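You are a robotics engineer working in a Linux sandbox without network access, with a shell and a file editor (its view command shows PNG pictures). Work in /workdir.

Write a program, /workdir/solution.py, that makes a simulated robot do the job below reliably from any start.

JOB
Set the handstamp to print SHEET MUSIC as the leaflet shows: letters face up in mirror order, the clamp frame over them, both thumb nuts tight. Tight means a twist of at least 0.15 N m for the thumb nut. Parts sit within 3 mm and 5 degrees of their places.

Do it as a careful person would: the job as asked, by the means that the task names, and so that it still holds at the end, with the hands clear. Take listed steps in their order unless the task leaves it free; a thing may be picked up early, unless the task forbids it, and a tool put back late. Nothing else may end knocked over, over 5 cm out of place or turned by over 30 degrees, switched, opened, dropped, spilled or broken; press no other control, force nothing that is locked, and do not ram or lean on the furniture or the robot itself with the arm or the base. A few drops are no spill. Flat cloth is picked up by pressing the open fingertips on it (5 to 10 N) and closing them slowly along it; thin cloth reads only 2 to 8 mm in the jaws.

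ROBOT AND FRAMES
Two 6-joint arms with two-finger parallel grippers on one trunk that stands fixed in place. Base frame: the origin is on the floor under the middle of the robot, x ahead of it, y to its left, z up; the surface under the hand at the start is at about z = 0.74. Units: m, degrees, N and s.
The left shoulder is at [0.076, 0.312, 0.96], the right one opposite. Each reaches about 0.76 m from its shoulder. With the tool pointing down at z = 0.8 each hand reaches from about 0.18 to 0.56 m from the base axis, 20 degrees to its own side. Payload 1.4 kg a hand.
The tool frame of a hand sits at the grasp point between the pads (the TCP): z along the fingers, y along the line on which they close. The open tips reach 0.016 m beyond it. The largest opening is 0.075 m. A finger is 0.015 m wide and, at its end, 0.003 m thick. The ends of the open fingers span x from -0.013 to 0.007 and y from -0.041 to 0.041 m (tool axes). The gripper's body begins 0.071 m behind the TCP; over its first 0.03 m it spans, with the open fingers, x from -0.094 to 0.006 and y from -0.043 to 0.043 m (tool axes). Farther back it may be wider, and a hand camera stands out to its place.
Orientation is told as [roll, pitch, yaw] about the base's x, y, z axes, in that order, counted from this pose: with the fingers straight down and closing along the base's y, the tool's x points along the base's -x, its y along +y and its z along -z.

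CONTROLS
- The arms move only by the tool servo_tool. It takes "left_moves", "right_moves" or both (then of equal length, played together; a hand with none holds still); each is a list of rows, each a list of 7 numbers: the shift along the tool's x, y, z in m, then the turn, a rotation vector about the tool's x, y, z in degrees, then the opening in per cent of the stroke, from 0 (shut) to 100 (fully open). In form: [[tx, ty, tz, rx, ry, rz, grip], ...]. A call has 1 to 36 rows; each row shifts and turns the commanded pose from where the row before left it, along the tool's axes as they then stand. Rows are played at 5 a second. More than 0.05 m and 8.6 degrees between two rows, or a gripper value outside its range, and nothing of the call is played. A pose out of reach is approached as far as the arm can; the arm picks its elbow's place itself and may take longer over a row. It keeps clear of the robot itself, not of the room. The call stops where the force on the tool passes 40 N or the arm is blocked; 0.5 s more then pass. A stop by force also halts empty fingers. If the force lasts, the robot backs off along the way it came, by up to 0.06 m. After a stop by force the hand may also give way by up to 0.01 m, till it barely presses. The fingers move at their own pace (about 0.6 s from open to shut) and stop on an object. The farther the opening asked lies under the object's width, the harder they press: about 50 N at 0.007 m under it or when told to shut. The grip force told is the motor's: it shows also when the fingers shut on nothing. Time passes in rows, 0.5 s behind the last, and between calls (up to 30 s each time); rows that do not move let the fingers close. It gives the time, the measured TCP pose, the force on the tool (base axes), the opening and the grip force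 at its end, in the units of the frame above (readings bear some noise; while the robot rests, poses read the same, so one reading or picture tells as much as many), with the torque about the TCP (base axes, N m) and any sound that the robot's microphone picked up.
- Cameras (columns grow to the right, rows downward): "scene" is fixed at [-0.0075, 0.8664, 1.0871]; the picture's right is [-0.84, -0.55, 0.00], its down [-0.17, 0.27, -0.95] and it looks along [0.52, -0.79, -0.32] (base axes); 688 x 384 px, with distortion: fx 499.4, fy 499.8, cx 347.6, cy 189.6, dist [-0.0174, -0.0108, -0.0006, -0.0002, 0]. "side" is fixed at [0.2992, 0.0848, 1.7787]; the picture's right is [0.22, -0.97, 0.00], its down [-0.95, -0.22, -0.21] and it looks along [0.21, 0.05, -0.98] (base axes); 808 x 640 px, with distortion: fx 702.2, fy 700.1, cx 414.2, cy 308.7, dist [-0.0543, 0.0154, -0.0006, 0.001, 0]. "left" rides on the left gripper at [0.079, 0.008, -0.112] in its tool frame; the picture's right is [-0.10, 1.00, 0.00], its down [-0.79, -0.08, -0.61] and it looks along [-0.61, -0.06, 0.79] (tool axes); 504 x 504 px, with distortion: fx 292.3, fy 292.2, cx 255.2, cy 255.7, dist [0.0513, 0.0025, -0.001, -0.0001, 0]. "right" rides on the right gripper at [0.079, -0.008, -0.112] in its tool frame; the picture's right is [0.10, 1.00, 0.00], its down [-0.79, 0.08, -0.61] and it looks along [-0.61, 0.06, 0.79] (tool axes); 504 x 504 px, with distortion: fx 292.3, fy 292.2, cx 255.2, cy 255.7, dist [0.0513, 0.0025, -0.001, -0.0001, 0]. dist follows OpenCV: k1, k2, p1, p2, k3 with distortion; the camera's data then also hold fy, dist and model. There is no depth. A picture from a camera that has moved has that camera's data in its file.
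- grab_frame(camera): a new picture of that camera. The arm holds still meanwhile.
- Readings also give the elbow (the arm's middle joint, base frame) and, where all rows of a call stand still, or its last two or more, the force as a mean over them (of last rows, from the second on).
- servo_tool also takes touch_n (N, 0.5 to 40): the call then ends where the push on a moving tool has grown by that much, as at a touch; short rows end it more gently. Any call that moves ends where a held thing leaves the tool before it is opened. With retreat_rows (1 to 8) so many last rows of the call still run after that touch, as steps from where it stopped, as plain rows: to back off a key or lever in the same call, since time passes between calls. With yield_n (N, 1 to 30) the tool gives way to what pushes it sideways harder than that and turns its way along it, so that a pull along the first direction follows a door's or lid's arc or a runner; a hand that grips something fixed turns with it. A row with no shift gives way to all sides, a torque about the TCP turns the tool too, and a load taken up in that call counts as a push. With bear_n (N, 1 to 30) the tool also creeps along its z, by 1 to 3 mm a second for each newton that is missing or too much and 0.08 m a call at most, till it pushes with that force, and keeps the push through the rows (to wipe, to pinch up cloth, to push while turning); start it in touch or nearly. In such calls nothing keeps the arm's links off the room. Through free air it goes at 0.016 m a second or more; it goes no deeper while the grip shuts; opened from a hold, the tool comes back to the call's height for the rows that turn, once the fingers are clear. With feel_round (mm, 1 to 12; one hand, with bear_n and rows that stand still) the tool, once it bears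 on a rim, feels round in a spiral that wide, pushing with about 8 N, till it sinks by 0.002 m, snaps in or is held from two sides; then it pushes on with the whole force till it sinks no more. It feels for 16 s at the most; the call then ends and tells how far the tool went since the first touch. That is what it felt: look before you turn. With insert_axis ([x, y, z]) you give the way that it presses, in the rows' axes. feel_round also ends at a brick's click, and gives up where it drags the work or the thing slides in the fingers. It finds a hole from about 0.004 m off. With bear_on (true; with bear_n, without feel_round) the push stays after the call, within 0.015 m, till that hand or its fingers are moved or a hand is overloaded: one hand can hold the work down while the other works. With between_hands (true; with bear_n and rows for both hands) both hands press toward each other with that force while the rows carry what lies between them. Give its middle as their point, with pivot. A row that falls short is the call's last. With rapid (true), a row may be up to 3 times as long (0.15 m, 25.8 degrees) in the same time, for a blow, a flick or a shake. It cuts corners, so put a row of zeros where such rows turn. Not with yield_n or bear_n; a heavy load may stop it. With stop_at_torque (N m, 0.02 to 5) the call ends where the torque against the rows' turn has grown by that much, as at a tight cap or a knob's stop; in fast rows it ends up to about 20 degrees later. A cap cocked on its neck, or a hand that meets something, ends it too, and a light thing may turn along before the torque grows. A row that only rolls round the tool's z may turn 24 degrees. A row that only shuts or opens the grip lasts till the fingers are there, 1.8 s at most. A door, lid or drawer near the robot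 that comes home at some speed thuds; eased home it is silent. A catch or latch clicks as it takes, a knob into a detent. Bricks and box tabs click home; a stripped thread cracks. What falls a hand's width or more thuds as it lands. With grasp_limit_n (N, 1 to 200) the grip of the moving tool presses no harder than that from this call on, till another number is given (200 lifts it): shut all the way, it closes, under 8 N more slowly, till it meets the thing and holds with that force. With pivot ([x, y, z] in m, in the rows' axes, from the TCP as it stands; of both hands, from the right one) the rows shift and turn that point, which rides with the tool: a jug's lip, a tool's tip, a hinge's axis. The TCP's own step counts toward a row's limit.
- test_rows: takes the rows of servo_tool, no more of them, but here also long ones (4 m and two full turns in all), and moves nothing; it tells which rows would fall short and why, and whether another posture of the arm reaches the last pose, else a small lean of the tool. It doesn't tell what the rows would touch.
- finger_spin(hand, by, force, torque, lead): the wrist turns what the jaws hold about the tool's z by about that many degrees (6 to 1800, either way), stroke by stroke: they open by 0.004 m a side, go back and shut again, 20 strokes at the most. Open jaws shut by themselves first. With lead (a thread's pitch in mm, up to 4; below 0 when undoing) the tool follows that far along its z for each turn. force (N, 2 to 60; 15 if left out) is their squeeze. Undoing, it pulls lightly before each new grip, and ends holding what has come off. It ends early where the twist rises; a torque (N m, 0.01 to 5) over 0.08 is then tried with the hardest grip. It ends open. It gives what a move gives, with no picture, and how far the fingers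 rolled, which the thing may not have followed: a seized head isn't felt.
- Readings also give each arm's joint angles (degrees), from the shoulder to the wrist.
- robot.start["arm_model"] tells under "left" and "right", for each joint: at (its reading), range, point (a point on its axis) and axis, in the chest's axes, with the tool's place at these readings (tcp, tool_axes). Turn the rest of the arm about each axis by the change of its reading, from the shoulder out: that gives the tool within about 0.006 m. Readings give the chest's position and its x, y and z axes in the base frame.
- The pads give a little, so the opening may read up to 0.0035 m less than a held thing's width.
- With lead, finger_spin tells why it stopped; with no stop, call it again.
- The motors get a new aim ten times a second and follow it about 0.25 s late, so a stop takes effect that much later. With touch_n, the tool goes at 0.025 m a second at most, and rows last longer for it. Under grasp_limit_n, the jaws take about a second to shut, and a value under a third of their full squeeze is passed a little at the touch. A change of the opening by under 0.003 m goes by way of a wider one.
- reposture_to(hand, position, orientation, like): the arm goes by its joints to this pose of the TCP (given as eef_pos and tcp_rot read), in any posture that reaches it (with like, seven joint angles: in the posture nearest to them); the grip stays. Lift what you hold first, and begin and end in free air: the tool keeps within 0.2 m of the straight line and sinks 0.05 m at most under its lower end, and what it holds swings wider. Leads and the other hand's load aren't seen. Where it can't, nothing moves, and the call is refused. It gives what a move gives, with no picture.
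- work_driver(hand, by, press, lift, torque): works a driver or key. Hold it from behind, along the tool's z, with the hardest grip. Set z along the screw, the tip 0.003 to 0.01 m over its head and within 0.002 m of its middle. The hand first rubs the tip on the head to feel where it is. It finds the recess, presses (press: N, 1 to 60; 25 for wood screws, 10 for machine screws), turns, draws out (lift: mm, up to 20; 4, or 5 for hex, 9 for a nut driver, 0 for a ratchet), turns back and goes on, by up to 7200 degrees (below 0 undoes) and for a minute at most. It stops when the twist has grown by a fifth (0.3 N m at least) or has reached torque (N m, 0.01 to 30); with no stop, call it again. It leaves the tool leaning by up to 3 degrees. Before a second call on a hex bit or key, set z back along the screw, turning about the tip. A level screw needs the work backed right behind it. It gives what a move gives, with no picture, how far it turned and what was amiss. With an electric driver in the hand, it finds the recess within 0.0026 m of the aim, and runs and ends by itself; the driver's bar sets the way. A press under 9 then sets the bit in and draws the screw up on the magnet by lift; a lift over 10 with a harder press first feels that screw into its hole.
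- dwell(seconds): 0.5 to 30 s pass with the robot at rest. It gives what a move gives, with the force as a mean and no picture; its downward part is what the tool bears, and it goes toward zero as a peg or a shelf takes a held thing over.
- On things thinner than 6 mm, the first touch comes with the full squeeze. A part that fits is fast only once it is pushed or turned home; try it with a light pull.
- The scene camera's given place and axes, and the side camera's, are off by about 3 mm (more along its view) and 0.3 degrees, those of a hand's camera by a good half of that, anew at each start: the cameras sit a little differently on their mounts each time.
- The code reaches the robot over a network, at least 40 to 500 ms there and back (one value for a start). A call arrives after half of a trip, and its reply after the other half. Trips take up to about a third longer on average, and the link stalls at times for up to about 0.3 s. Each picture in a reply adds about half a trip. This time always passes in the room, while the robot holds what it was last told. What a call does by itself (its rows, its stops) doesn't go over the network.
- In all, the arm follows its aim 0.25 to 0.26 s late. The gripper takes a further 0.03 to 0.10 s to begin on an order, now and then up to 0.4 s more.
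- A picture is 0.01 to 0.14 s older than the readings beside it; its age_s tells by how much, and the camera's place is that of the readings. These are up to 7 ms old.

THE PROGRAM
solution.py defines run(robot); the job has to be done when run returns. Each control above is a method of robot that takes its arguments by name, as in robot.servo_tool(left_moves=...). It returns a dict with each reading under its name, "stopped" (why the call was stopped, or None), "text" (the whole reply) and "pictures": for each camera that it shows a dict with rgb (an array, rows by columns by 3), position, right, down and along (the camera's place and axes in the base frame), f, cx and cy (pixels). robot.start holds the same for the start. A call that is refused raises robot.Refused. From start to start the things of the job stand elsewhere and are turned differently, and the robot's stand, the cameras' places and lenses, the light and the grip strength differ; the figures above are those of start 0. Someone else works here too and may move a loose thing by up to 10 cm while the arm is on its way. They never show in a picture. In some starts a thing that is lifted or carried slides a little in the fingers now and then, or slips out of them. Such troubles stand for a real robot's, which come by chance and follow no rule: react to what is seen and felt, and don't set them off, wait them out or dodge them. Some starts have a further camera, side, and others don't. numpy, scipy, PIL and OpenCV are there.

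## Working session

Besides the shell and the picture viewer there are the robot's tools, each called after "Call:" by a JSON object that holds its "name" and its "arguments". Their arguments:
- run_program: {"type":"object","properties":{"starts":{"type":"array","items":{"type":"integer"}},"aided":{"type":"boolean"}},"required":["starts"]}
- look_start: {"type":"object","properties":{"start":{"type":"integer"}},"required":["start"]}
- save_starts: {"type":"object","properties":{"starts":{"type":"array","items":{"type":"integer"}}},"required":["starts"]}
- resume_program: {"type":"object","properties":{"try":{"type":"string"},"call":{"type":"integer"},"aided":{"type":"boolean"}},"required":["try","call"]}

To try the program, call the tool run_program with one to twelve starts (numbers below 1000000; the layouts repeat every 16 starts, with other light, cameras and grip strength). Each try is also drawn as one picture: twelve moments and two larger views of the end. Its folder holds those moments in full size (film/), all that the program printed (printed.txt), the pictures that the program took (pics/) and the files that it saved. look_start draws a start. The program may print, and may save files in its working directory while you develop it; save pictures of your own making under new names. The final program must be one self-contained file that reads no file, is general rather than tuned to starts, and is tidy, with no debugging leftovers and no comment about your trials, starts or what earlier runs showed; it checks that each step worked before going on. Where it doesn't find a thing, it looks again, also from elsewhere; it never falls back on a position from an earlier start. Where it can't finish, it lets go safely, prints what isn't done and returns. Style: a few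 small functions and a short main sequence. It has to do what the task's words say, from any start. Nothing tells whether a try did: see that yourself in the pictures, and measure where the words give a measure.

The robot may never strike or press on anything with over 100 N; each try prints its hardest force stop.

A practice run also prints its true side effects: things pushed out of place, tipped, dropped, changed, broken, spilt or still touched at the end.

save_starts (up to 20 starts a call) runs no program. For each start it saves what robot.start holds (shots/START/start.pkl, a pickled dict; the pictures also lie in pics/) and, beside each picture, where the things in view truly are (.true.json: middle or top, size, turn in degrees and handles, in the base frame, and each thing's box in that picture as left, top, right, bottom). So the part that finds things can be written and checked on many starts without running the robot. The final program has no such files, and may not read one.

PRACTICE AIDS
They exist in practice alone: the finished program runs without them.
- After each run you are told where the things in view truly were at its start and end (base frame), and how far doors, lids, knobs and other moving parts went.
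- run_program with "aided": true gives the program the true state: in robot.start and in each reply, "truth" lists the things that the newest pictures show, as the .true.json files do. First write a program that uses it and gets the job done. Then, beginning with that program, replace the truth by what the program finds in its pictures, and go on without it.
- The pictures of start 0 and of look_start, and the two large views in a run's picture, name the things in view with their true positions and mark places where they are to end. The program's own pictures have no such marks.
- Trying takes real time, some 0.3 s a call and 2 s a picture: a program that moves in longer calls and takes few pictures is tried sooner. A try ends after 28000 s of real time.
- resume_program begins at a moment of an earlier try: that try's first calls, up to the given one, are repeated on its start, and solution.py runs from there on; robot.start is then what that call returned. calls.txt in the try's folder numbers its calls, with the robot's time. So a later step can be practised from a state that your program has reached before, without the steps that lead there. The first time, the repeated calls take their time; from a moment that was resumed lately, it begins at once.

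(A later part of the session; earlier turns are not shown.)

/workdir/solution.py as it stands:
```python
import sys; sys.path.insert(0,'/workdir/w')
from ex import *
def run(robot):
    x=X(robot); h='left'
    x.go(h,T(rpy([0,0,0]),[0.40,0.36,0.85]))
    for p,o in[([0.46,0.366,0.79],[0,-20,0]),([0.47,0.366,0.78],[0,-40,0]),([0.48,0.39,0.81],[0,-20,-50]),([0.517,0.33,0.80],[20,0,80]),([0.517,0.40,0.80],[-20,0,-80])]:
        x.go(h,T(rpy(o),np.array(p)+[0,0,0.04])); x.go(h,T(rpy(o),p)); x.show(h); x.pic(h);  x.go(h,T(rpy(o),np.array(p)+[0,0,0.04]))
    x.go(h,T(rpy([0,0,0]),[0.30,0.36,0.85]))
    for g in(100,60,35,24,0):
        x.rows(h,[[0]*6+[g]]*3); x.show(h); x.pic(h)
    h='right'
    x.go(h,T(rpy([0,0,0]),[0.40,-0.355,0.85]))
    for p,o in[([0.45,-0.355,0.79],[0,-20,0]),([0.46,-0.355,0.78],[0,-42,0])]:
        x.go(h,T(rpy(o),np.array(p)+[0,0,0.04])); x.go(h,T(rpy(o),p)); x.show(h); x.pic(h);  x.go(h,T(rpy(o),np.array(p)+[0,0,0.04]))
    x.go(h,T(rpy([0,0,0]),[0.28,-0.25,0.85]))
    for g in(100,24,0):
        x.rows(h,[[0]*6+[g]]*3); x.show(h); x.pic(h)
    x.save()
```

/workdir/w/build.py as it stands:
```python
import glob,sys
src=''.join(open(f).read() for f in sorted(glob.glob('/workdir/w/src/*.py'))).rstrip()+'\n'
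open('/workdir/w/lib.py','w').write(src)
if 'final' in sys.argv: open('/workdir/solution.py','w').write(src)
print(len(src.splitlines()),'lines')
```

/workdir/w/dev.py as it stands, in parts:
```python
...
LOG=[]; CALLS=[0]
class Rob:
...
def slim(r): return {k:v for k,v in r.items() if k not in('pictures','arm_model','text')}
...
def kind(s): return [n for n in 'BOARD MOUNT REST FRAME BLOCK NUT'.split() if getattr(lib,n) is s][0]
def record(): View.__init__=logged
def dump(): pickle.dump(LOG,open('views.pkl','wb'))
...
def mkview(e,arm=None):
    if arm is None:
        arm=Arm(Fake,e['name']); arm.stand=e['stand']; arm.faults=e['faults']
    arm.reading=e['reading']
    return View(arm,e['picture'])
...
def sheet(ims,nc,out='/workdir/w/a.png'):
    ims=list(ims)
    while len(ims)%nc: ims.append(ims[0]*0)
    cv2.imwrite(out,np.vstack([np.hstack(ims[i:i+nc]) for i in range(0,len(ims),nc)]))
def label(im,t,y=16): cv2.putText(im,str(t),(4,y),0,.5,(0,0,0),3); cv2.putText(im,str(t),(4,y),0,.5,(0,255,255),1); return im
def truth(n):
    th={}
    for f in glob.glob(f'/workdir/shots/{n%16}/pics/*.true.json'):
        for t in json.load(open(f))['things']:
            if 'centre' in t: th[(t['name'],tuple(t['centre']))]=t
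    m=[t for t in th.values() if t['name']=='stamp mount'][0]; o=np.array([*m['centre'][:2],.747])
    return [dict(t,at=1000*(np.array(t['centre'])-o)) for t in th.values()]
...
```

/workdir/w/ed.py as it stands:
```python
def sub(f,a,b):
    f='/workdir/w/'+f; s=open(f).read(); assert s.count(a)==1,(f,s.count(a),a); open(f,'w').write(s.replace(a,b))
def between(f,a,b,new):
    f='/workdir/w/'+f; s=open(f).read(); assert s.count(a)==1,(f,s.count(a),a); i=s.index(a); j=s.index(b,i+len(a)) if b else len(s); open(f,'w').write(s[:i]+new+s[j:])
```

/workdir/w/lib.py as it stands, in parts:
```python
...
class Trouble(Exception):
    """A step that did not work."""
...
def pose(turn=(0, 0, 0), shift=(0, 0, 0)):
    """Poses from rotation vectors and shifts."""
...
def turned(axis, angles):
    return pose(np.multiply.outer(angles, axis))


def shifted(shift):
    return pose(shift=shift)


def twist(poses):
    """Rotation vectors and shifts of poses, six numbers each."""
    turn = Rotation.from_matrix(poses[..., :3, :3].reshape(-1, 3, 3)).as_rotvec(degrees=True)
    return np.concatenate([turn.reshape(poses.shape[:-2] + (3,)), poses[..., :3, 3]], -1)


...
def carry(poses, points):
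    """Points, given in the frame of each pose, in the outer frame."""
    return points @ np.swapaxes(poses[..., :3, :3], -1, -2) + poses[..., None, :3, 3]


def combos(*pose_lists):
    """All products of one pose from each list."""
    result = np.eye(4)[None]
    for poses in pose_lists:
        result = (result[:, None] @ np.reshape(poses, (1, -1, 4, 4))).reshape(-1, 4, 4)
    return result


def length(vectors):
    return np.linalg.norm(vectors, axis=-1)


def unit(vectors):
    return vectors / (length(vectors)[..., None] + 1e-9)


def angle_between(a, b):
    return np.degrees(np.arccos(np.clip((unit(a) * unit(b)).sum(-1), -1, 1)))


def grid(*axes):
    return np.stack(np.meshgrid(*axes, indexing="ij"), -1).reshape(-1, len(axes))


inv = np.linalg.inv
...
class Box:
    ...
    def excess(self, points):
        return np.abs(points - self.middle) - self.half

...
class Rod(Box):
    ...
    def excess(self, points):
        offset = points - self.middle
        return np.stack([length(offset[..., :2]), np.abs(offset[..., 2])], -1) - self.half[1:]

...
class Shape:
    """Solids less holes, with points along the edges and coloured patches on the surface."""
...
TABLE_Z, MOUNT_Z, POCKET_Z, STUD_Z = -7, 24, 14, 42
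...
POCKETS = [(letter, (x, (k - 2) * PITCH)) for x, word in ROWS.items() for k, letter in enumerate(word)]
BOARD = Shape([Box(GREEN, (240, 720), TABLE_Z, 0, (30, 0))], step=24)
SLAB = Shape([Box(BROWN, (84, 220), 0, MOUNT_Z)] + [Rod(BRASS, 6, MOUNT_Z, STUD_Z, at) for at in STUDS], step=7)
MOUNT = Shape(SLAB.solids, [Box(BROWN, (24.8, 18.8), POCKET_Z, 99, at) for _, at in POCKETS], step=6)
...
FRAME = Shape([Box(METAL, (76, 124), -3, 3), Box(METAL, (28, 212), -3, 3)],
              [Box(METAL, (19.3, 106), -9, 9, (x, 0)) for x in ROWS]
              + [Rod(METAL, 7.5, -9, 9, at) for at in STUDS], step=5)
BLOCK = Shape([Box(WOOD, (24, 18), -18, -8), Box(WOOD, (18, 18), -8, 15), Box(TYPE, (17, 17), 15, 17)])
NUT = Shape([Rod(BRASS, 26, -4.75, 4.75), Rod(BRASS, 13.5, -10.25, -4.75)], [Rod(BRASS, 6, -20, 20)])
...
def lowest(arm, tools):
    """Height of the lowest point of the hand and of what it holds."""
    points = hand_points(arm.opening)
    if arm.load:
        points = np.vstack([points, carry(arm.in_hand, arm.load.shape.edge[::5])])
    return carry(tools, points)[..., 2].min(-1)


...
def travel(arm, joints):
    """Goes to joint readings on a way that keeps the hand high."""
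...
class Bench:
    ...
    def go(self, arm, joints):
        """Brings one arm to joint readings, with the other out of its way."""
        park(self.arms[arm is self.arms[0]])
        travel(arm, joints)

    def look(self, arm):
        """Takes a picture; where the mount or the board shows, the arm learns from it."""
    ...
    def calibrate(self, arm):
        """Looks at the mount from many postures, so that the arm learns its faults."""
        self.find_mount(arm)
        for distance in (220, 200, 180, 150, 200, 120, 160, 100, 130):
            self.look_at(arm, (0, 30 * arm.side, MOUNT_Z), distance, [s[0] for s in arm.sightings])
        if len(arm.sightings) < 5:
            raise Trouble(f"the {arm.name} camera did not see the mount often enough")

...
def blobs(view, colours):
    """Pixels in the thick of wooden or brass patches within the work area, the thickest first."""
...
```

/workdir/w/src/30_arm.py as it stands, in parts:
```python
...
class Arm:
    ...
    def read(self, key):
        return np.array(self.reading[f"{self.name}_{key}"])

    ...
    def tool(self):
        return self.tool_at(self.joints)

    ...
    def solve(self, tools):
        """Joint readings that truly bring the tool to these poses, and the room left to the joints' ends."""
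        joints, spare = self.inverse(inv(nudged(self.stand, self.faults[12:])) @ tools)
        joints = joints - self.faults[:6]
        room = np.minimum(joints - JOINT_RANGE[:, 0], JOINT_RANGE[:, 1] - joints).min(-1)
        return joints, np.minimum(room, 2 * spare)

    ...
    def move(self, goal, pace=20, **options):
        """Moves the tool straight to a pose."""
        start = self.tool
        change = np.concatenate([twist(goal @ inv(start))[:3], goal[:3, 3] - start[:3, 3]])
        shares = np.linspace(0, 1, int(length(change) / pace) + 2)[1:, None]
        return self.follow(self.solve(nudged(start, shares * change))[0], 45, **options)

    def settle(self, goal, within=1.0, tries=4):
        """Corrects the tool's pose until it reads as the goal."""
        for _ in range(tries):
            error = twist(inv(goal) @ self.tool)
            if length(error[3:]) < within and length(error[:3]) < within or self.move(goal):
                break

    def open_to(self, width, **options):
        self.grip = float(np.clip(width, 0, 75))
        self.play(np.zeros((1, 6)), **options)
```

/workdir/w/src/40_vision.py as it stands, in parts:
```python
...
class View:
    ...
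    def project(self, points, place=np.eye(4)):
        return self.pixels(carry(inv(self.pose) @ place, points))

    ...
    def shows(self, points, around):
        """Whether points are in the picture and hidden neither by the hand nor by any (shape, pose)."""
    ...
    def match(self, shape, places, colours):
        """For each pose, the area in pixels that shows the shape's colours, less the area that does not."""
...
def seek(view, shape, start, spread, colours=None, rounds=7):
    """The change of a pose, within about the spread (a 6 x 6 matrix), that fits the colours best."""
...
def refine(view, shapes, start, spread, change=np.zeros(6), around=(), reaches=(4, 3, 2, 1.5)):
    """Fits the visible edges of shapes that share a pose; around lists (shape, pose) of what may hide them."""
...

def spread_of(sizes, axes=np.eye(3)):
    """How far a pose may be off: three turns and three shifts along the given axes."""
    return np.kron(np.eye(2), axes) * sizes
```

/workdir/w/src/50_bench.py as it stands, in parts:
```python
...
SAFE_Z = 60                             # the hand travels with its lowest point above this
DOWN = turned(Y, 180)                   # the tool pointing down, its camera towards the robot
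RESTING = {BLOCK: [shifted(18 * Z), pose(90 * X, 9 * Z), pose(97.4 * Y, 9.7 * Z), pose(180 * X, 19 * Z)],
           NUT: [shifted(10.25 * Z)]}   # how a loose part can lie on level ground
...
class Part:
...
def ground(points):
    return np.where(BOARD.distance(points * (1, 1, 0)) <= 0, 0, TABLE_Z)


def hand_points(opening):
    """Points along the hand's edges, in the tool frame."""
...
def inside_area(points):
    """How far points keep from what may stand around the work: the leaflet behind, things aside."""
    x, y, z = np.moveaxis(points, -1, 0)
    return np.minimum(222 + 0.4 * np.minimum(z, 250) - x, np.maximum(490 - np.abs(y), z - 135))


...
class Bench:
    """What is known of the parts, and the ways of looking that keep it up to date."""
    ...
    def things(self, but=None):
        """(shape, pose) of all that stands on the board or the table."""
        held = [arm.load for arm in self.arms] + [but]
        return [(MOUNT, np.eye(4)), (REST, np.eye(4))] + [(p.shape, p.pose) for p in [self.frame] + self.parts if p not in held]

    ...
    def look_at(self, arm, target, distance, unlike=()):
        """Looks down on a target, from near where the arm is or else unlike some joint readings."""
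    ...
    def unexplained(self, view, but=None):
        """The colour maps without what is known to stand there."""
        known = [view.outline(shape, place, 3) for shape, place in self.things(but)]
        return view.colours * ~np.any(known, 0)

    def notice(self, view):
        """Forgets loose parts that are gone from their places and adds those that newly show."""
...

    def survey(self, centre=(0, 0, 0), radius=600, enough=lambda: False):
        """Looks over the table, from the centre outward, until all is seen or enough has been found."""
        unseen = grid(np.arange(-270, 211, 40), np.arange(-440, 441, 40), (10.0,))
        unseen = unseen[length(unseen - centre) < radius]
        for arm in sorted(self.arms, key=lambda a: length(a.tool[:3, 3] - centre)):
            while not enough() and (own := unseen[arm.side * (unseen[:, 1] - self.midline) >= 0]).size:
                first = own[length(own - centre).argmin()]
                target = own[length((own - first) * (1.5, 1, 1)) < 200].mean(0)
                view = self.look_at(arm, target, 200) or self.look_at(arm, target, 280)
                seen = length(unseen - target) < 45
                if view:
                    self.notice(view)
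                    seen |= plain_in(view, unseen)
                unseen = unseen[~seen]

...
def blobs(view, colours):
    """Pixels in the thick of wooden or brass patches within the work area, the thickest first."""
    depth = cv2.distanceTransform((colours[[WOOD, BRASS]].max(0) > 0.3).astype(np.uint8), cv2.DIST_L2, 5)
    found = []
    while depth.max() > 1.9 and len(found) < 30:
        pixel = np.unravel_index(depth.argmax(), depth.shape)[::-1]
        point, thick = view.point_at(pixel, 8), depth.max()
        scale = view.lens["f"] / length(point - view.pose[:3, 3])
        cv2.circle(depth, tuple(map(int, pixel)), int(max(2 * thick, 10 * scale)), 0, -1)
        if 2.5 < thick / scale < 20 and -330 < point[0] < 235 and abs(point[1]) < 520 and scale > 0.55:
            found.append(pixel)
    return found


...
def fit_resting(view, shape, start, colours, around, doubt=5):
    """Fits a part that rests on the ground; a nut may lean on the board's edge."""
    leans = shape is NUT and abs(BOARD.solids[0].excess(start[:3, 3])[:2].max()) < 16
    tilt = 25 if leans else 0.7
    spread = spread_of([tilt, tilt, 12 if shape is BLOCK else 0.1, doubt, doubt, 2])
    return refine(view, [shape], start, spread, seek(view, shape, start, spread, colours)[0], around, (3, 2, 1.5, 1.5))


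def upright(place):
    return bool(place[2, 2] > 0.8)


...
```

View /workdir/w/a.png

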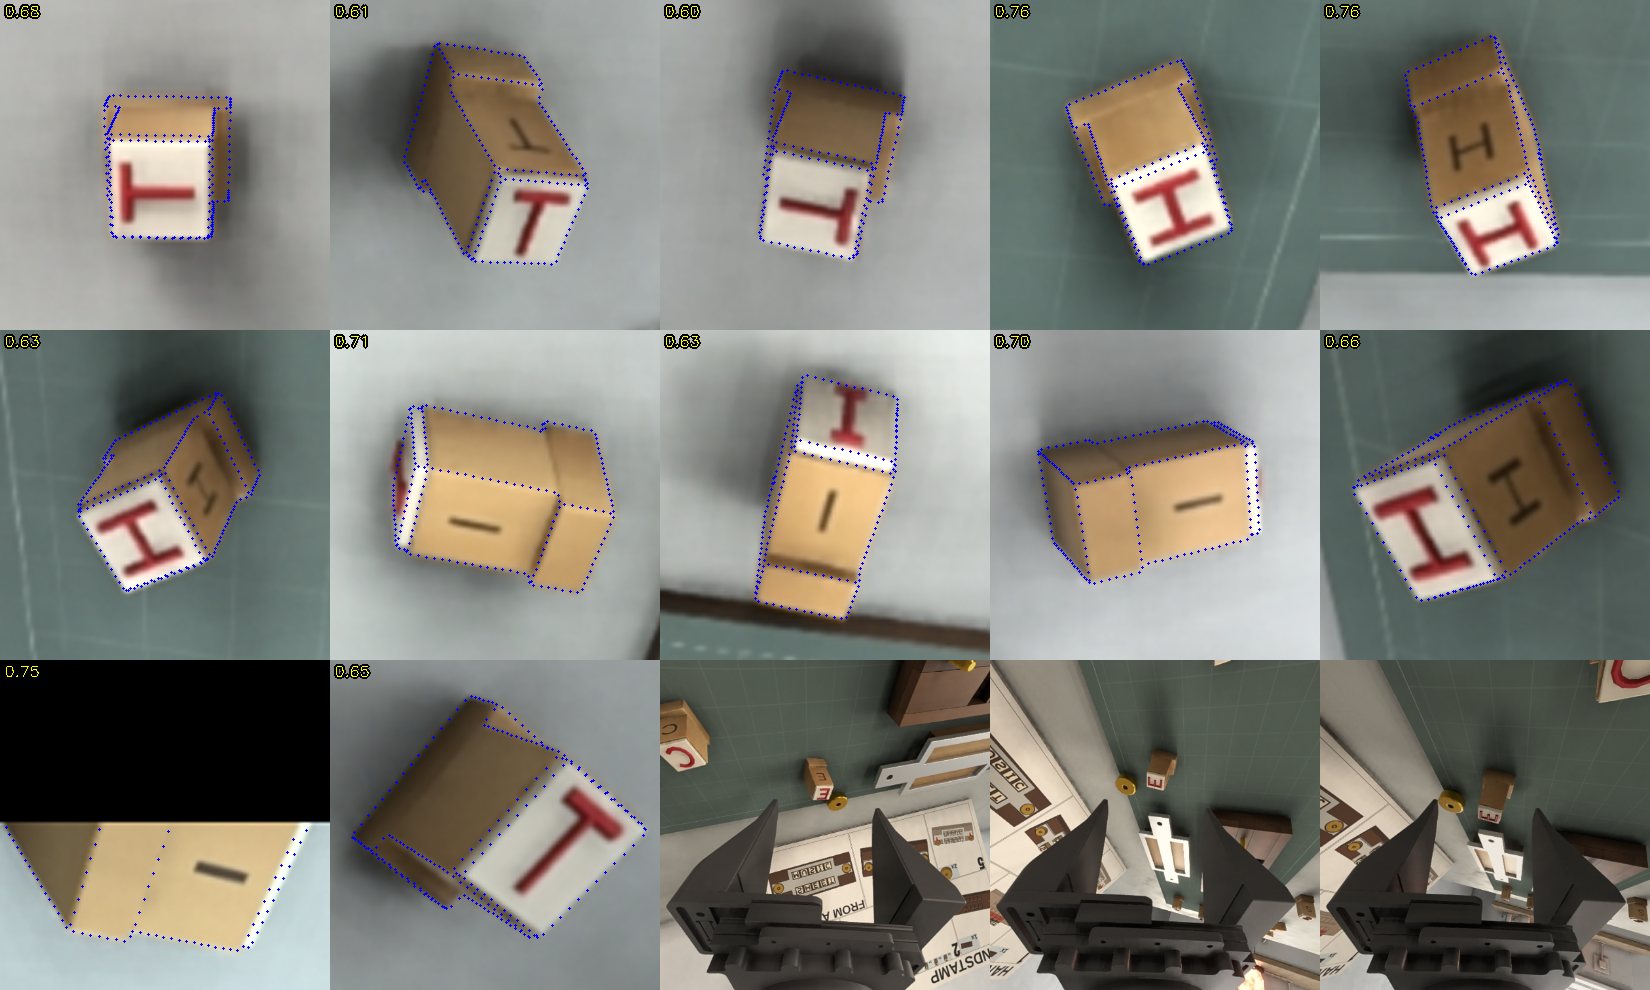

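```bash
cd /workdir/w; python3 - <<'E'
from ed import *
sub('src/40_vision.py','''def spread_of(''','''def arc(middle, radii, start, end):
    angles = np.radians(np.linspace(start, end, 12))
    return list(np.add(middle, np.stack([np.cos(angles), np.sin(angles)], 1) * radii))


# The strokes of the mirrored letters on a block's top, whose x runs to the letter's head.
GLYPHS = {"T": [[(6, -4.5), (6, 4.5)], [(6, 0), (-5.5, 0)]],
          "I": [[(6, -2), (6, 2)], [(6, 0), (-6, 0)], [(-6, -2), (-6, 2)]],
          "H": [[(5.7, 4.5), (-5.7, 4.5)], [(5.7, -4.5), (-5.7, -4.5)], [(0, 4.5), (0, -4.5)]],
          "E": [[(6, 4), (6, -4.2), (-6, -4.2), (-6, 4)], [(0, -4.2), (0, 2.2)]],
          "M": [[(-5.7, 5), (5.7, 5), (-1.5, 0), (5.7, -5), (-5.7, -5)]],
          "U": [[(5.5, 4.5)] + arc((-1.5, 0), (4.5, 4.5), 90, 270) + [(5.5, -4.5)]],
          "C": [arc((0, 0), (6, 5.2), 140, 400)],
          "S": [arc((3, 0), (3, 4.3), 60, -170) + arc((-3, 0), (3, 4.3), 10, 240)]}
SYMMETRIC = "HIS"


def read_letter(view, place):
    """The letter on a block, the block's pose turned to the letter's head, and how sure the reading is."""
    ticks = np.arange(-40, 41) / 4
    rgb = cv2.remap(view.rgb, view.project(grid(ticks, ticks, (18,)), place).reshape(81, 81, 2).astype(np.float32),
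                    None, cv2.INTER_LINEAR)
    red = np.clip((rgb[..., 0] - 1.5 * rgb[..., 1] + 0.5 * rgb[..., 2]) / (rgb[..., 0] + 20), 0, 0.4)
    scores = []
    for letter, strokes in GLYPHS.items():
        glyph = np.zeros((65, 65), np.uint8)
        cv2.polylines(glyph, [np.round(np.fliplr(s) * 4 + 32).astype(np.int32) for s in strokes], False, 255, 8)
        glyph = cv2.GaussianBlur(glyph.astype(np.float32), (0, 0), 2)
        scores += [(cv2.matchTemplate(red, np.rot90(glyph, k).copy(), cv2.TM_CCOEFF_NORMED).max(), letter, 90 * k)
                   for k in range(2 if letter in SYMMETRIC else 4)]
    (best, letter, turn), (second, _, _) = sorted(scores, reverse=True)[:2]
    return letter, place @ turned(Z, turn), min(best - 0.6, 2 * (best - second))


def spread_of(''')
E
python3 build.py; cat > t21.py <<'E'
from dev import *
Vs=pickle.load(open('Vs.pkl','rb')); R={}
for v,q,t in Vs:
    d=length(q.at-v.pose[:3,3]); a=angle_between(v.pose[:3,3]-q.at,q.pose[:3,2])
    if q.shape!='BLOCK' or 'letter' not in t['name'] or a>65: continue
    l,P,s=read_letter(v,q.pose); yaw=np.degrees(np.arctan2(P[1,0],P[0,0])); e=(yaw-t['yaw']-90+180)%360-180
    R.setdefault(t['name'][7],[]).append(f"{l}{'' if abs(e)<12 or (l in SYMMETRIC and abs(e)>168) else '!%d'%e} {s:.2f}@{d:.0f}/{a:.0f}")
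for k,l in R.items(): print(k,' | '.join(l))
E
OMP_NUM_THREADS=1 python3 t21.py
```

```text
810 lines
t T 0.38@200/15 | T 0.38@198/42 | T 0.38@194/25 | T 0.23@283/61 | T 0.37@208/47 | T 0.38@203/31 | T 0.22@280/61
s S 0.33@261/56 | S 0.30@260/48 | S 0.33@196/46 | S 0.37@196/44 | S 0.38@197/29 | S 0.01@330/65 | C!179 -0.12@365/62 | S 0.37@167/38 | S 0.39@164/35 | S 0.16@211/39 | S 0.38@200/30 | S 0.38@187/38 | S 0.37@189/33 | S 0.36@218/37 | S 0.38@193/39 | S 0.37@169/37
h H 0.24@187/29 | H 0.21@194/44 | H 0.26@193/29 | H 0.10@227/57 | H 0.20@233/50 | H 0.28@203/40
e E 0.38@174/16 | E 0.38@169/34 | E 0.33@186/48 | E 0.38@192/38 | E 0.37@195/37 | E 0.38@233/22 | E 0.18@312/58 | E 0.25@290/57 | E 0.37@186/20 | T 0.01@236/52 | E 0.22@274/61 | E 0.36@200/33 | E 0.33@194/47 | E 0.38@199/42
m M!148 0.25@223/62
i I 0.35@202/50
c C 0.38@146/25 | C 0.37@171/39 | C 0.33@239/46 | C 0.37@189/24 | C 0.35@211/45 | C 0.35@214/43 | C 0.37@197/29 | C 0.37@193/40 | C 0.36@195/46 | C 0.37@163/35
u U 0.37@198/49 | U 0.31@197/48 | U 0.39@193/30 | U 0.36@237/43 | C!-88 0.02@193/41 | U 0.38@182/30 | U 0.36@251/46 | U 0.33@234/52
```

```bash
cd /workdir/w; python3 - <<'E'
from ed import *
sub('src/50_bench.py','''    def survey(self''','''    def refit(self, view, part):
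        """Corrects a loose part's pose from a view and reads its letter; tells whether it showed."""
        around = self.things(part)
        fit = fit_resting(view, part.shape, part.pose, self.unexplained(view, part), around)
        shown = view.shows(carry(fit.pose, part.shape.edge), around).mean()
        area = view.match(part.shape, fit.pose, view.colours) / view.match(part.shape, fit.pose, np.ones_like(view.colours))
        if shown < 0.6 or fit.support < 0.35 or area < 0.25:
            return False
        part.pose = fit.pose
        if part.shape is BLOCK and angle_between(view.pose[:3, 3] - part.at, part.pose[:3, 2]) < 62:
            letter, place, sureness = read_letter(view, part.pose)
            if sureness > 0.12:
                part.letter, part.pose = letter, place
        return True

    def examine(self, part):
        """Looks closely at a part, from several sides if need be; forgets it if it is not there."""
        tried = []
        for distance in (80, 110, 150):
            for arm in sorted(self.arms, key=lambda a: length(a.stand[:3, 3] - part.at)):
                view = self.look_at(arm, part.at, distance, tried)
                if view:
                    tried.append(view.joints)
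                    break
            if view and self.refit(view, part):
                part.examined = True
            if view:
                self.notice(view)
            if part not in self.parts or part.examined and (part.letter or part.shape is NUT or not upright(part.pose)):
                return
        if not part.examined:
            self.parts.remove(part)

    def survey(self''')
sub('src/50_bench.py','and scale > 0.55','and scale > 0.62')
E
cat > src/60_plan.py <<'E'
# ---------------------------------------------------------------------------------------- planning

TIP = np.array([0, 0, 16])
NEVER = 1e6


def pinches(at, turns, tilts, depths):
    """Tool poses whose fingertips reach some depths past a point of a part."""
    return combos(shifted(at), turned(Z, turns), turned(Y, tilts), DOWN, shifted(np.outer(depths, Z) - TIP))


def clearance(tools, opening, things):
    """The least gap between the hand and the table, the board and the things, for each tool pose."""
    local = hand_points(opening)
    points = carry(tools, local)
    gaps = np.minimum(points[..., 2] - TABLE_Z, inside_area(points) + 15)
    low = points[..., 2] < SAFE_Z + 10
    points, low_gaps = points[low], gaps[low]
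    for shape, place in [(BOARD, np.eye(4))] + list(things):
        near = length(points - place[:3, 3]) < shape.radius + 15
        shape = SLAB if shape is MOUNT else shape
        low_gaps[near] = np.minimum(low_gaps[near], shape.distance(carry(inv(place), points[near])))
    gaps[low] = low_gaps
    return (gaps - 0.025 * length(local - TIP)).min(-1)


def way_out(tools):
    """The steepest direction in which the fingers slide off what they held."""
    across = tools[..., :3, 1]
    return unit(Z - across[..., 2:] * across)


def raised(tools, way):
    return shifted(np.asarray(way)[..., None] * way_out(tools)) @ tools


def effort(arm, tools, openings, things):
    """What it costs to bring the tool to each pose, with these openings: high if cramped, slanted or far."""
    cost = np.full(len(tools), NEVER)
    slant = angle_between(tools[:, :3, 2], -Z)
    index = np.nonzero(slant < 62)[0]
    room = np.minimum(arm.solve(tools[index])[1], arm.solve(raised(tools[index], 50))[1] + 4)
    index, room = index[room > 4], room[room > 4]
    gap = np.min([clearance(tools[index], opening, things) for opening in openings], 0) if len(index) else room
    cost[index] = np.where(gap > 0.5, (slant[index] / 30) ** 2 + 5 / np.clip(gap, 0.5, 8) + 12 / np.minimum(room, 25), NEVER)
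    return cost


class Grasps:
    """The ways to hold a kind of part: tool poses in the part's frame, each with a width and a cost."""

    def __init__(self, shape, width, tools, cost):
        fingers = hand_points(width + 1)
        free = shape.distance(carry(tools, fingers)).min(-1) > 0
        self.shape, self.width, self.tools, self.cost = shape, width, tools[free], np.resize(cost, len(tools))[free]


GRASPS = {BLOCK: Grasps(BLOCK, 18, pinches((0, 0, 6), (0, 90, 180, 270), np.arange(-142.5, 143, 7.5), (9, 6, 3)), (0, 0.5, 2)),
          NUT: Grasps(NUT, 26, pinches((0, 0, 0), np.arange(0, 360, 15), np.arange(-50, 51, 10), (6, 4)), (0, 0.5)),
          FRAME: Grasps(FRAME, 28, np.vstack([pinches((0, y, 0), (90, 270), np.arange(-45, 46, 7.5), (7, 5))
                                              for y in (78, -78)]), (0, 0.5))}


def skewed(tools, angles):
    """Each tool pose rolled about its fingertips by each angle, so that the closing line slopes."""
    return combos(tools, shifted(0.6 * TIP), turned(X, angles), shifted(-0.6 * TIP))


def pick_options(bench, arm, part):
    """For each grasp of a part, the cheapest tool pose to pick it up with, and its cost."""
    grasps, skews = GRASPS[part.shape], np.array([0, 8, -8, 16, -16, 24, -24, 32, -32, 40, -40])
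    tools = skewed(part.pose @ grasps.tools, skews)
    cost = effort(arm, tools, [grasps.width + PICK_GAP], bench.things()).reshape(-1, len(skews)) + (skews / 12) ** 2
    cost += NEVER * (np.abs((part.pose @ grasps.tools)[:, 2:3, 1]) > 0.55)
    best = cost.argmin(1)
    return tools.reshape(-1, len(skews), 4, 4)[np.arange(len(best)), best], cost.min(1) + grasps.cost


PICK_GAP = 20


def put_options(bench, arm, part, places, grasps, skews):
    """For each place and grasp, the cheapest tool pose to put a part there, and its cost."""
    width, skews = GRASPS[part.shape].width, np.array(skews)
    straight = combos(places, grasps)
    tools = skewed(straight, skews)
    cost = effort(arm, tools, [width - 2, width + 8], bench.things(part)).reshape(-1, len(skews)) + np.abs(skews) / 2
    cost += NEVER * (np.abs(straight[:, 2:3, 1]) > 0.3)
    tools = tools.reshape(-1, len(skews), 4, 4)[np.arange(len(cost)), cost.argmin(1)]
    return tools.reshape(len(places), -1, 4, 4), cost.min(1).reshape(len(places), -1)


def free_places(bench, part):
    """Poses in which a part can be set down for a while, at roomy spots that lie well apart."""
    spots = grid(np.arange(-230, 131, 20), np.arange(-320, 321, 20), (0.0,))
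    room = np.min([np.min([s.distance(carry(inv(place), spots + 10 * Z)) for s in shape.solids], 0)
                   for shape, place in bench.things(part)], 0)
    edge = np.abs(BOARD.solids[0].excess(spots)[:, :2].max(-1))
    reach = np.sort([length((spots - arm.stand[:3, 3])[:, :2]) for arm in bench.arms], 0)
    merit = np.minimum(room, 75) - 0.1 * np.abs(reach[0] - 390) - 0.15 * np.maximum(reach[1] - 480, 0)
    merit[(edge < 22) | (room < 40)], chosen = -NEVER, []
    while len(chosen) < 7 and merit.max() > -NEVER:
        chosen.append(spots[merit.argmax()])
        merit[length(spots - chosen[-1]) < 90] = -NEVER
    rests = RESTING[part.shape]
    if part.shape is BLOCK:
        rests = rests[:1] if upright(part.pose) else combos(rests[:3], turned(Z, (0, 180)))[[0, 2, 3, 4, 5]]
    return combos(shifted(chosen + np.outer(ground(np.array(chosen)), Z)),
                  turned(Z, np.arange(0, 360 if part.shape is BLOCK else 1, 30)), rests)


class Route:
    """The cheapest ways to bring a part to one of its goals, with stops on the table to grasp it anew."""
    STOP = 12

    def __init__(self, bench, part, goals, skews):
        self.bench, self.part, self.goals, self.skews = bench, part, goals, skews
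        self.grasps, self.stops = GRASPS[part.shape], None
        self.onward = [put_options(bench, arm, part, goals, self.grasps.tools, skews)[1].min(0) for arm in bench.arms]

    def allow_stops(self):
        if self.stops is not None or self.part.shape is FRAME:
            return
        self.stops = free_places(self.bench, self.part)
        holds = [put_options(self.bench, arm, self.part, self.stops, self.grasps.tools, [0])[1] for arm in self.bench.arms]
        for _ in range(3):
            self.from_stop = self.STOP + np.min([(h + o + self.grasps.cost).min(1) for h, o in zip(holds, self.onward)], 0)
            self.onward = [np.minimum(o, (h + self.from_stop[:, None]).min(0)) for h, o in zip(holds, self.onward)]

    def first_pick(self):
        """The arm, the tool pose and the grasp to pick the part up with."""
        tools, costs = zip(*[pick_options(self.bench, arm, self.part) for arm in self.bench.arms])
        if np.add(costs, self.onward).min() > self.STOP + 6:
            self.allow_stops()
        total = np.add(costs, self.onward)
        which, grasp = np.unravel_index(total.argmin(), total.shape)
        self.cost = total.min()
        if total.min() >= NEVER:
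            raise Trouble("no way to reach it")
        return self.bench.arms[which], tools[which][grasp], self.grasps.tools[grasp]

    def next_place(self, arm):
        """For the part as it lies in the hand: the tool pose to put it down with, and the goal if that is one."""
        grasp = inv(arm.in_hand)[None]
        tools, cost = put_options(self.bench, arm, self.part, self.goals, grasp, self.skews)
        if cost.min() > 2 * self.STOP:
            self.allow_stops()
            if self.stops is not None:
                stop_tools, stop_cost = put_options(self.bench, arm, self.part, self.stops, grasp, [0, 8, -8])
                stop_cost = stop_cost[:, 0] + np.minimum(self.from_stop, NEVER / 2)
                if stop_cost.min() < min(cost.min(), NEVER):
                    return stop_tools[stop_cost.argmin(), 0], None
        if cost.min() >= NEVER:
            raise Trouble("no place to put it")
        return tools[cost.argmin(), 0], self.goals[cost.argmin()]


def pocket_goals(letter, at):
    return combos(shifted((*at, POCKET_Z + 18)), turned(Z, (0, 180) if letter in SYMMETRIC else (0,)))


E
python3 build.py; cat > t22.py <<'E'
from dev import *
import json
def world(n,dx=0):
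    b=Bench(type('R',(),{'start':{'chest position':[0,0,.96],'left_opening':.075,'right_opening':.075}})); T=truth(n)
    m=[t for t in T if t['name']=='stamp mount'][0]
    for a in b.arms: a.stand=shifted(-1000*np.array([m['centre'][0]+dx/1000,m['centre'][1],.747]))@a.shoulder
    for t in T:
        g=ground(t['at']); at=np.array([*t['at'][:2],g])
        if 'letter' in t['name']:
            rest=RESTING[BLOCK][{0:0,90:1,97:2}[t['tilt']]]
            b.parts.append(Part(BLOCK,shifted(at)@turned(Z,t['yaw']+90)@rest,t['name'][7].upper(),True))
        elif 'nut' in t['name']: b.parts.append(Part(NUT,shifted(at)@RESTING[NUT][0]))
    return b
def desc(tool): 
    return f"sl{angle_between(tool[:3,2],-Z):.0f}{'c' if tool[2,0]<0 else 'b'} sk{np.degrees(np.arcsin(tool[2,1])):.0f}"
if __name__=='__main__':
  for n in map(int,sys.argv[2:]):
    b=world(n,float(sys.argv[1])); print('== layout',n,b.arms[0].stand[:3,3]); t0=time.time()
    for letter,at in POCKETS:
        p=[p for p in b.parts if p.letter==letter and not p.done][0]; out=[]
        try:
            for k in range(4):
                r=Route(b,p,pocket_goals(letter,at),[0,3,-3,6,-6]); arm,tool,g=r.first_pick(); arm.load=p; arm.in_hand=inv(g)
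                t2,goal=r.next_place(arm); arm.load=None; p.pose=t2@inv(g) if goal is None else goal
                out.append(f"{arm.name[0]} {desc(tool)} -> {desc(t2)} ({r.cost:.0f})")
                if goal is not None: break
        except Trouble as e: out.append('FAIL '+str(e)); p.pose=pocket_goals(letter,at)[0]; arm.load=None
        p.done=True; print(letter,' ; '.join(out))
    print(time.time()-t0)
E
OMP_NUM_THREADS=1 python3 t22.py 0 0 1
```

```text
1004 lines
== layout 0 [-425.  150.  213.]
S r sl38c sk0 -> sl38c sk0 (7)
H l sl8b sk0 -> sl8b sk-0 (4)
E l sl25c sk24 -> sl8c sk0 (10)
E l sl8c sk0 -> sl8c sk0 (3)
T l sl0c sk0 -> sl0c sk0 (3)
M l sl0c sk-0 -> sl0c sk-0 (44) ; r sl53c sk0 -> sl38b sk-0 (28) ; l sl0c sk0 -> sl0c sk0 (3)
U l sl56c sk-14 -> sl53c sk0 (16)
S l sl0c sk0 -> sl0c sk0 (3)
I l sl0b sk0 -> sl0b sk0 (50) ; r sl52c sk0 -> sl45b sk0 (34) ; l sl17c sk-8 -> sl15c sk-0 (6)
C r sl0c sk0 -> sl0c sk0 (17) ; l sl0c sk0 -> sl0c sk0 (3)
67.22902774810791
== layout 1 [-475.  300.  213.]
S r sl23c sk0 -> sl23c sk0 (4)
H l sl45c sk0 -> sl45c sk-0 (8)
E l sl24b sk-7 -> sl23b sk0 (8)
E FAIL no way to reach it
T l sl17b sk8 -> sl15b sk0 (6)
M l sl30c sk0 -> sl30c sk0 (5)
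U r sl15c sk0 -> sl15c sk-3 (6)
S r sl30c sk0 -> sl30c sk-0 (23) ; l sl38c sk0 -> sl38c sk-0 (7)
I l sl15b sk0 -> sl15b sk0 (6)
C l sl38c sk0 -> sl38c sk-0 (7)
10.80829668045044
```

```bash
cd /workdir/w; wc -l src/*.py lib.py; ls
sed -n 1,60p src/50_bench.py
```

```text
    22 src/00_head.py
    66 src/10_geometry.py
   107 src/20_shapes.py
   134 src/30_arm.py
   202 src/40_vision.py
   314 src/50_bench.py
   161 src/60_plan.py
  1004 lib.py
  2010 total
Cs.pkl
Cs0.pkl
Cs2.pkl
D.pkl
V0.pkl
Vs.pkl
__pycache__
a.png
b.png
build.py
crop.py
dev.py
ed.py
edge0.py
ex.py
kin.py
lib.py
m.py
mont.py
scene0.png
scene1.png
side0.png
side1.png
side2.png
side3.png
src
summ.py
summ2.py
t1.py
t10.py
t11.py
t12.py
t13.py
t14.py
t15.py
t16.py
t17.py
t18.py
t19.py
t2.py
t20.py
t21.py
t22.py
t3.py
t4.py
t5.py
t6.py
t7.py
t8.py
t9.py
vis0.py
# ------------------------------------------------------------------------------------------- bench

SAFE_Z = 60                             # the hand travels with its lowest point above this
DOWN = turned(Y, 180)                   # the tool pointing down, its camera towards the robot
RESTING = {BLOCK: [shifted(18 * Z), pose(90 * X, 9 * Z), pose(97.4 * Y, 9.7 * Z), pose(180 * X, 19 * Z)],
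           NUT: [shifted(10.25 * Z)]}   # how a loose part can lie on level ground


@dataclass(eq=False)
class Part:
    shape: Shape
    pose: np.ndarray
    letter: str = None
    examined: bool = False
    done: bool = False

    @property
    def at(self):
        return self.pose[:3, 3]


def ground(points):
    return np.where(BOARD.distance(points * (1, 1, 0)) <= 0, 0, TABLE_Z)


def hand_points(opening):
    """Points along the hand's edges, in the tool frame."""
    outline = np.vstack([np.linspace(a, b, int(length(a - b) / (4 if max(a[1], b[1]) > 0 else 9)) + 2)[:-1]
                         for a, b in zip(FINGER, np.roll(FINGER, -1, 0))])
    fingers = [(x, side * (opening / 2 + k * thick), z) for x, z, thick in outline for side in (1, -1) for k in (0, 1)]
    return np.vstack([fingers, grid(np.linspace(-95, 6, 6), np.linspace(-43, 43, 5), (-66,)),
                      grid((-95, 6), (-50, 50), (-100,)), grid((-80, -8), (-35, 35), (-190,)),
                      [(x, y, z) for x, z in ((70, -118), (88, -104), (103, -119)) for y in (-22, 0, 22)]])


def lowest(arm, tools):
    """Height of the lowest point of the hand and of what it holds."""
    points = hand_points(arm.opening)
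    if arm.load:
        points = np.vstack([points, carry(arm.in_hand, arm.load.shape.edge[::5])])
    return carry(tools, points)[..., 2].min(-1)


def inside_area(points):
    """How far points keep from what may stand around the work: the leaflet behind, things aside."""
    x, y, z = np.moveaxis(points, -1, 0)
    return np.minimum(222 + 0.4 * np.minimum(z, 250) - x, np.maximum(490 - np.abs(y), z - 135))


def travel(arm, joints):
    """Goes to joint readings on a way that keeps the hand high."""
    start = arm.joints
    floor = min(SAFE_Z, lowest(arm, arm.tool_at(np.array([start, joints]))).min()) - 4
    for rise in (0, 4, 8, 14, 22, 32):
        lift = np.array([0, -rise, 0.6 * rise, 0.4 * rise, 0, 0])
        way = [np.clip(q, *JOINT_RANGE.T) for q in (start + lift, joints + lift)] * (rise > 0) + [joints]
        tools = arm.tool_at(np.vstack([np.linspace(a, b, 15) for a, b in zip([start] + way, way)]))
        if lowest(arm, tools).min() >= floor and inside_area(carry(tools, hand_points(75))).min() > -10:
            break
    if arm.follow(way):
```

```bash
cd /workdir/w; cat > src/70_handling.py <<'E'
# ---------------------------------------------------------------------------------------- handling

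class Lost(Trouble):
    """The part is not where it was thought to be."""


def above(arm, tool):
    """The tool pose drawn out far enough to travel."""
    return raised(tool, max(SAFE_Z - lowest(arm, tool), 35) / way_out(tool)[2])


def lower(arm, tool, pause=22):
    """Comes down to a tool pose, making good the arm's lag shortly before."""
    stopped = arm.move(raised(tool, pause))
    if not stopped:
        arm.settle(raised(tool, pause))
        stopped = arm.move(tool, 8)
    if stopped:
        raise Trouble("the hand met something on its way down")
    arm.settle(tool, 1.5, 1)


def holding(arm):
    width = GRASPS[arm.load.shape].width
    return width - 5 < arm.opening < width + 4


def check_hold(bench, arm):
    """Looks how the part lies in the fingers; gives the view."""
    if not holding(arm):
        raise Lost("it is not in the fingers")
    view, shape = bench.look(arm), arm.load.shape
    start, best = arm.tool @ arm.in_hand, None
    spread = spread_of([4, 10, 3, 4, 1, 4], arm.tool[:3, :3])
    for attempt in range(4):
        guess = seek(view, shape, start, spread)[0] if attempt else np.zeros(6)
        fit = refine(view, [shape], start, spread, guess)
        best = fit if best is None or fit.support > best.support else best
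        if attempt and best.support > 0.6:
            break
    if best.support < 0.3:
        raise Trouble("it does not lie well in the fingers")
    arm.in_hand, view.held = inv(arm.tool) @ best.pose, best
    return view


def pick(bench, route):
    """Picks the route's part up after a last look at it; gives the arm that holds it."""
    part = route.part
    arm, tool, grasp = route.first_pick()
    planned = part.pose
    bench.go(arm, arm.solve(above(arm, tool))[0])
    view = bench.look(arm)
    if not bench.refit(view, part):
        raise Lost("it is not where it was")
    bench.notice(view)
    change = twist(inv(planned) @ part.pose)
    if length(change[:3]) > 12 or length(change[3:]) > 10:
        raise Trouble("it lies otherwise than it did")
    arm.grip = GRASPS[part.shape].width + PICK_GAP
    lower(arm, part.pose @ inv(planned) @ tool)
    arm.open_to(0)
    arm.load, arm.in_hand = part, inv(grasp)
    if not holding(arm):
        raise Lost("the fingers did not close on it")
    arm.move(above(arm, arm.tool), 12)
    check_hold(bench, arm)
    return arm


def release(arm):
    """Opens the fingers a little and draws them off."""
    part = arm.load
    part.pose, arm.load = arm.tool @ arm.in_hand, None
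    arm.open_to(GRASPS[part.shape].width + 9)
    arm.move(above(arm, arm.tool), 12)
    arm.open_to(75)


E
cat >> dev.py <<'E'
def _shape(n): return getattr(lib,n)
Shape.__reduce__=lambda s:(_shape,(kind(s),))
BASE=[0]
def save(bench,name):
    pickle.dump((bench,BASE[0]+CALLS[0]),open(name+'.pkl','wb')); print('checkpoint',name,'call',BASE[0]+CALLS[0],'t',max(a.reading['t'] for a in bench.arms))
def load(robot,f):
    bench,BASE[0]=pickle.load(open(glob.glob('/workdir/runs/'+f+'.pkl')[0],'rb'))
    for a in bench.arms: a.robot=robot; a.reading=slim(robot.start)
    return bench
def show(bench,n):
    T=truth(n)
    for q in bench.parts:
        t=min(T,key=lambda t:length(t['at']-q.at))
        print(' ',kind(q.shape),q.letter,t['name'][:9],(q.at-t['at']).round(1),'tilt %.0f/%d'%(angle_between(q.pose[:3,2],Z),t['tilt']))
def F(arm): return f"F{arm.read('ft_force')} M{arm.read('moment')} op {arm.opening:.1f} t {arm.reading['t']} {arm.reading['stopped']}"
E
python3 build.py
cat > ../solution.py <<'E'
import sys; sys.path.insert(0,'/workdir/w')
from dev import *
def run(robot):
    robot=Rob(robot); record()
    try:
        b=Bench(robot); t0=time.time()
        for a in b.arms:
            b.calibrate(a); print(a.name,len(a.sightings),a.faults,a.reading['t'],len(LOG),round(time.time()-t0))
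        b.survey(); print('survey',len(LOG),round(time.time()-t0)); show(b,0)
        while todo:=[p for p in b.parts if not p.examined]: b.examine(todo[0])
        print('examined',len(LOG),round(time.time()-t0)); show(b,0)
        save(b,'surveyed')
        p=[p for p in b.parts if p.letter=='T'][0]
        r=Route(b,p,pocket_goals(*POCKETS[4]),[0,3,-3,6,-6]); arm=pick(b,r); print(F(arm),twist(inv(arm.in_hand)))
        tool,goal=r.next_place(arm); b.go(arm,arm.solve(above(arm,tool))[0])
        v=check_hold(b,arm); print(twist(inv(arm.in_hand)),v.held.support,v.bench.support,twist(v.bench.pose))
        save(b,'hover')
    finally: dump()
E
```

```text
1083 lines
```

Call:
{"name": "run_program", "arguments": {"starts": [0]}}

```text
start 0: the program ran to its end; ended at 1819 s after 240 calls; force stops 0; side effects: letter sheet is still touched; picture: runs/009_start0/film.png
truly, at the start (base frame, m): letter s block middle [0.512, -0.151, 0.765], turned 113.0 degrees; letter h block middle [0.585, 0.402, 0.765], turned 119.0 degrees; letter e block middle [0.575, -0.025, 0.765], turned 79.0 degrees; letter e block middle [0.519, 0.431, 0.765], turned -180.0 degrees; letter t block middle [0.31, 0.15, 0.758], turned 62.0 degrees; letter m block middle [0.348, 0.508, 0.749], turned 7.0 degrees; letter u block middle [0.552, -0.196, 0.765], turned 3.0 degrees; letter s block middle [0.353, 0.251, 0.758], turned 176.0 degrees; letter i block middle [0.346, 0.425, 0.751], turned 83.0 degrees; letter c block middle [0.523, -0.113, 0.765], turned 100.0 degrees; clamp frame middle [0.587, 0.15, 0.764], turned -90.0 degrees; thumb nut middle [0.354, 0.047, 0.747], turned -29.0 degrees; thumb nut middle [0.623, 0.004, 0.754], turned 38.0 degrees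; stamp mount middle [0.485, 0.15, 0.768], turned -90.0 degrees; stamp project board middle [0.515, 0.15, 0.743], turned -90.0 degrees
truly, at the end (base frame, m): letter s block middle [0.512, -0.151, 0.765], turned 113.0 degrees; letter h block middle [0.585, 0.402, 0.765], turned 119.0 degrees; letter e block middle [0.575, -0.025, 0.765], turned 79.0 degrees; letter e block middle [0.519, 0.431, 0.765], turned -180.0 degrees; letter t block middle [0.506, 0.192, 0.833], turned -90.0 degrees; letter m block middle [0.348, 0.508, 0.749], turned 7.0 degrees; letter u block middle [0.552, -0.196, 0.765], turned 3.0 degrees; letter s block middle [0.353, 0.251, 0.758], turned 176.0 degrees; letter i block middle [0.346, 0.425, 0.751], turned 83.0 degrees; letter c block middle [0.523, -0.113, 0.765], turned 100.0 degrees; clamp frame middle [0.587, 0.15, 0.764], turned -90.0 degrees; thumb nut middle [0.344, 0.102, 0.747], turned -28.0 degrees; thumb nut middle [0.623, 0.004, 0.754], turned 38.0 degrees; stamp mount middle [0.485, 0.15, 0.768], turned -90.0 degrees; stamp project board middle [0.515, 0.15, 0.743], turned -90.0 degrees; frame rest middle [0.587, 0.15, 0.754], turned -90.0 degrees
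truly, parts that move: closet door slides from 0 (shut) to 880 (open) mm: 880 at the start, 880 to 880 on the way, 880 at the end
left 10 [ -0.     0.     0.8   -0.09   1.6   -3.8   -0.03   0.04  -0.04   0.13   0.14  -0.06   0.14  -0.38   3.38 -14.43 -38.16   1.19] 50.4 10 47
right 10 [ -0.    -0.45   0.09  -3.49  -1.87  -3.43  -0.05  -0.01   0.16  -0.25  -0.09   0.03  -0.49  -0.2   -3.78 -37.02  -4.82  -1.49] 109.2 20 107
survey 34 239
  NUT None thumb nut [ 1.5 -1.1  3.2] tilt 6/0
  BLOCK None letter e  [ 1.1 -0.9 -1.2] tilt 0/0
  BLOCK None letter s  [ 0.7 -1.7 -0.7] tilt 0/0
  BLOCK None letter c  [ 0.7 -1.6 -1.2] tilt 0/0
  BLOCK None letter u  [-1.4 -2.9 -2. ] tilt 1/0
  NUT None thumb nut [-1.3 -4.9  3.3] tilt 0/0
  BLOCK None letter t  [-0.6 -2.4 -0.9] tilt 0/0
  BLOCK None letter s  [-0.1 -2.4 -0.1] tilt 0/0
  BLOCK None letter i  [-1.   1.8 -1.3] tilt 97/97
  BLOCK None letter m  [-0.   1.5 -0.7] tilt 90/90
  BLOCK None letter e  [-0.3  0.1 -1.6] tilt 0/0
  BLOCK None letter h  [ 0.4  1.4 -0.4] tilt 0/0
  BLOCK None letter m  [ 93.1 141.1   9.7] tilt 179/90
examined 111 2888
  NUT None thumb nut [ 3.2 -5.7  2.5] tilt 3/0
  BLOCK E letter e  [ 1.1 -0.6 -2.2] tilt 0/0
  BLOCK S letter s  [-0.4 -1.1 -1.6] tilt 1/0
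  BLOCK C letter c  [-0.8  0.1 -2.4] tilt 0/0
  BLOCK U letter u  [ 3.2 -0.8 -1.6] tilt 1/0
  BLOCK T letter t  [-1.1  1.1 -3.2] tilt 1/0
  BLOCK S letter s  [-1.1  0.5 -3.1] tilt 1/0
  BLOCK None letter i  [-2.1 -0.4 -2.8] tilt 97/97
  BLOCK None letter m  [-0.4 -0.6 -1.1] tilt 90/90
  BLOCK E letter e  [ 0.4 -0.6 -2.3] tilt 1/0
  BLOCK H letter h  [ 0.  -0.7 -2.8] tilt 1/0
  NUT None thumb nut [-10.6  53.6   0.2] tilt 0/0
checkpoint surveyed call 227 t 1799.9
F[-1.7  0.5 -2.8] M[-0.03 -0.09  0.  ] op 17.1 t 1813.9 None [-126.89 -127.58    0.64    0.1     1.26   11.24]
[126.65 127.24  -0.9    0.07   1.43  11.31] 0.8691916520057429 0.6209279924838379 [-0.16 -0.03  0.24  0.6   0.36  0.16]
checkpoint hover call 240 t 1819.2
```

```bash
cd /workdir/w; cat > t23.py <<'E'
from dev import *
L=pickle.load(open(glob.glob(f'/workdir/runs/{sys.argv[1]}*/views.pkl')[0],'rb')); ims=[]
for i in eval(sys.argv[2]):
    v=mkview(L[i]); im=np.clip(v.rgb[:,:,::-1]*1.1,0,255).astype(np.uint8)[:345].copy()
    if len(sys.argv)>3:
        for p in blobs(v,v.colours): cv2.circle(im,tuple(map(int,p)),4,(255,0,0),2)
    ims.append(label(cv2.resize(im,None,fx=.66,fy=.66,interpolation=cv2.INTER_AREA),f"{i} {L[i]['name']} c{L[i]['call']}"))
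sheet(ims,5)
E
OMP_NUM_THREADS=1 python3 t23.py 009 "list(range(20,34))+[44,46,50,60,70,80,90,100,111,112,113]" 1
```

```text
(no output)
```

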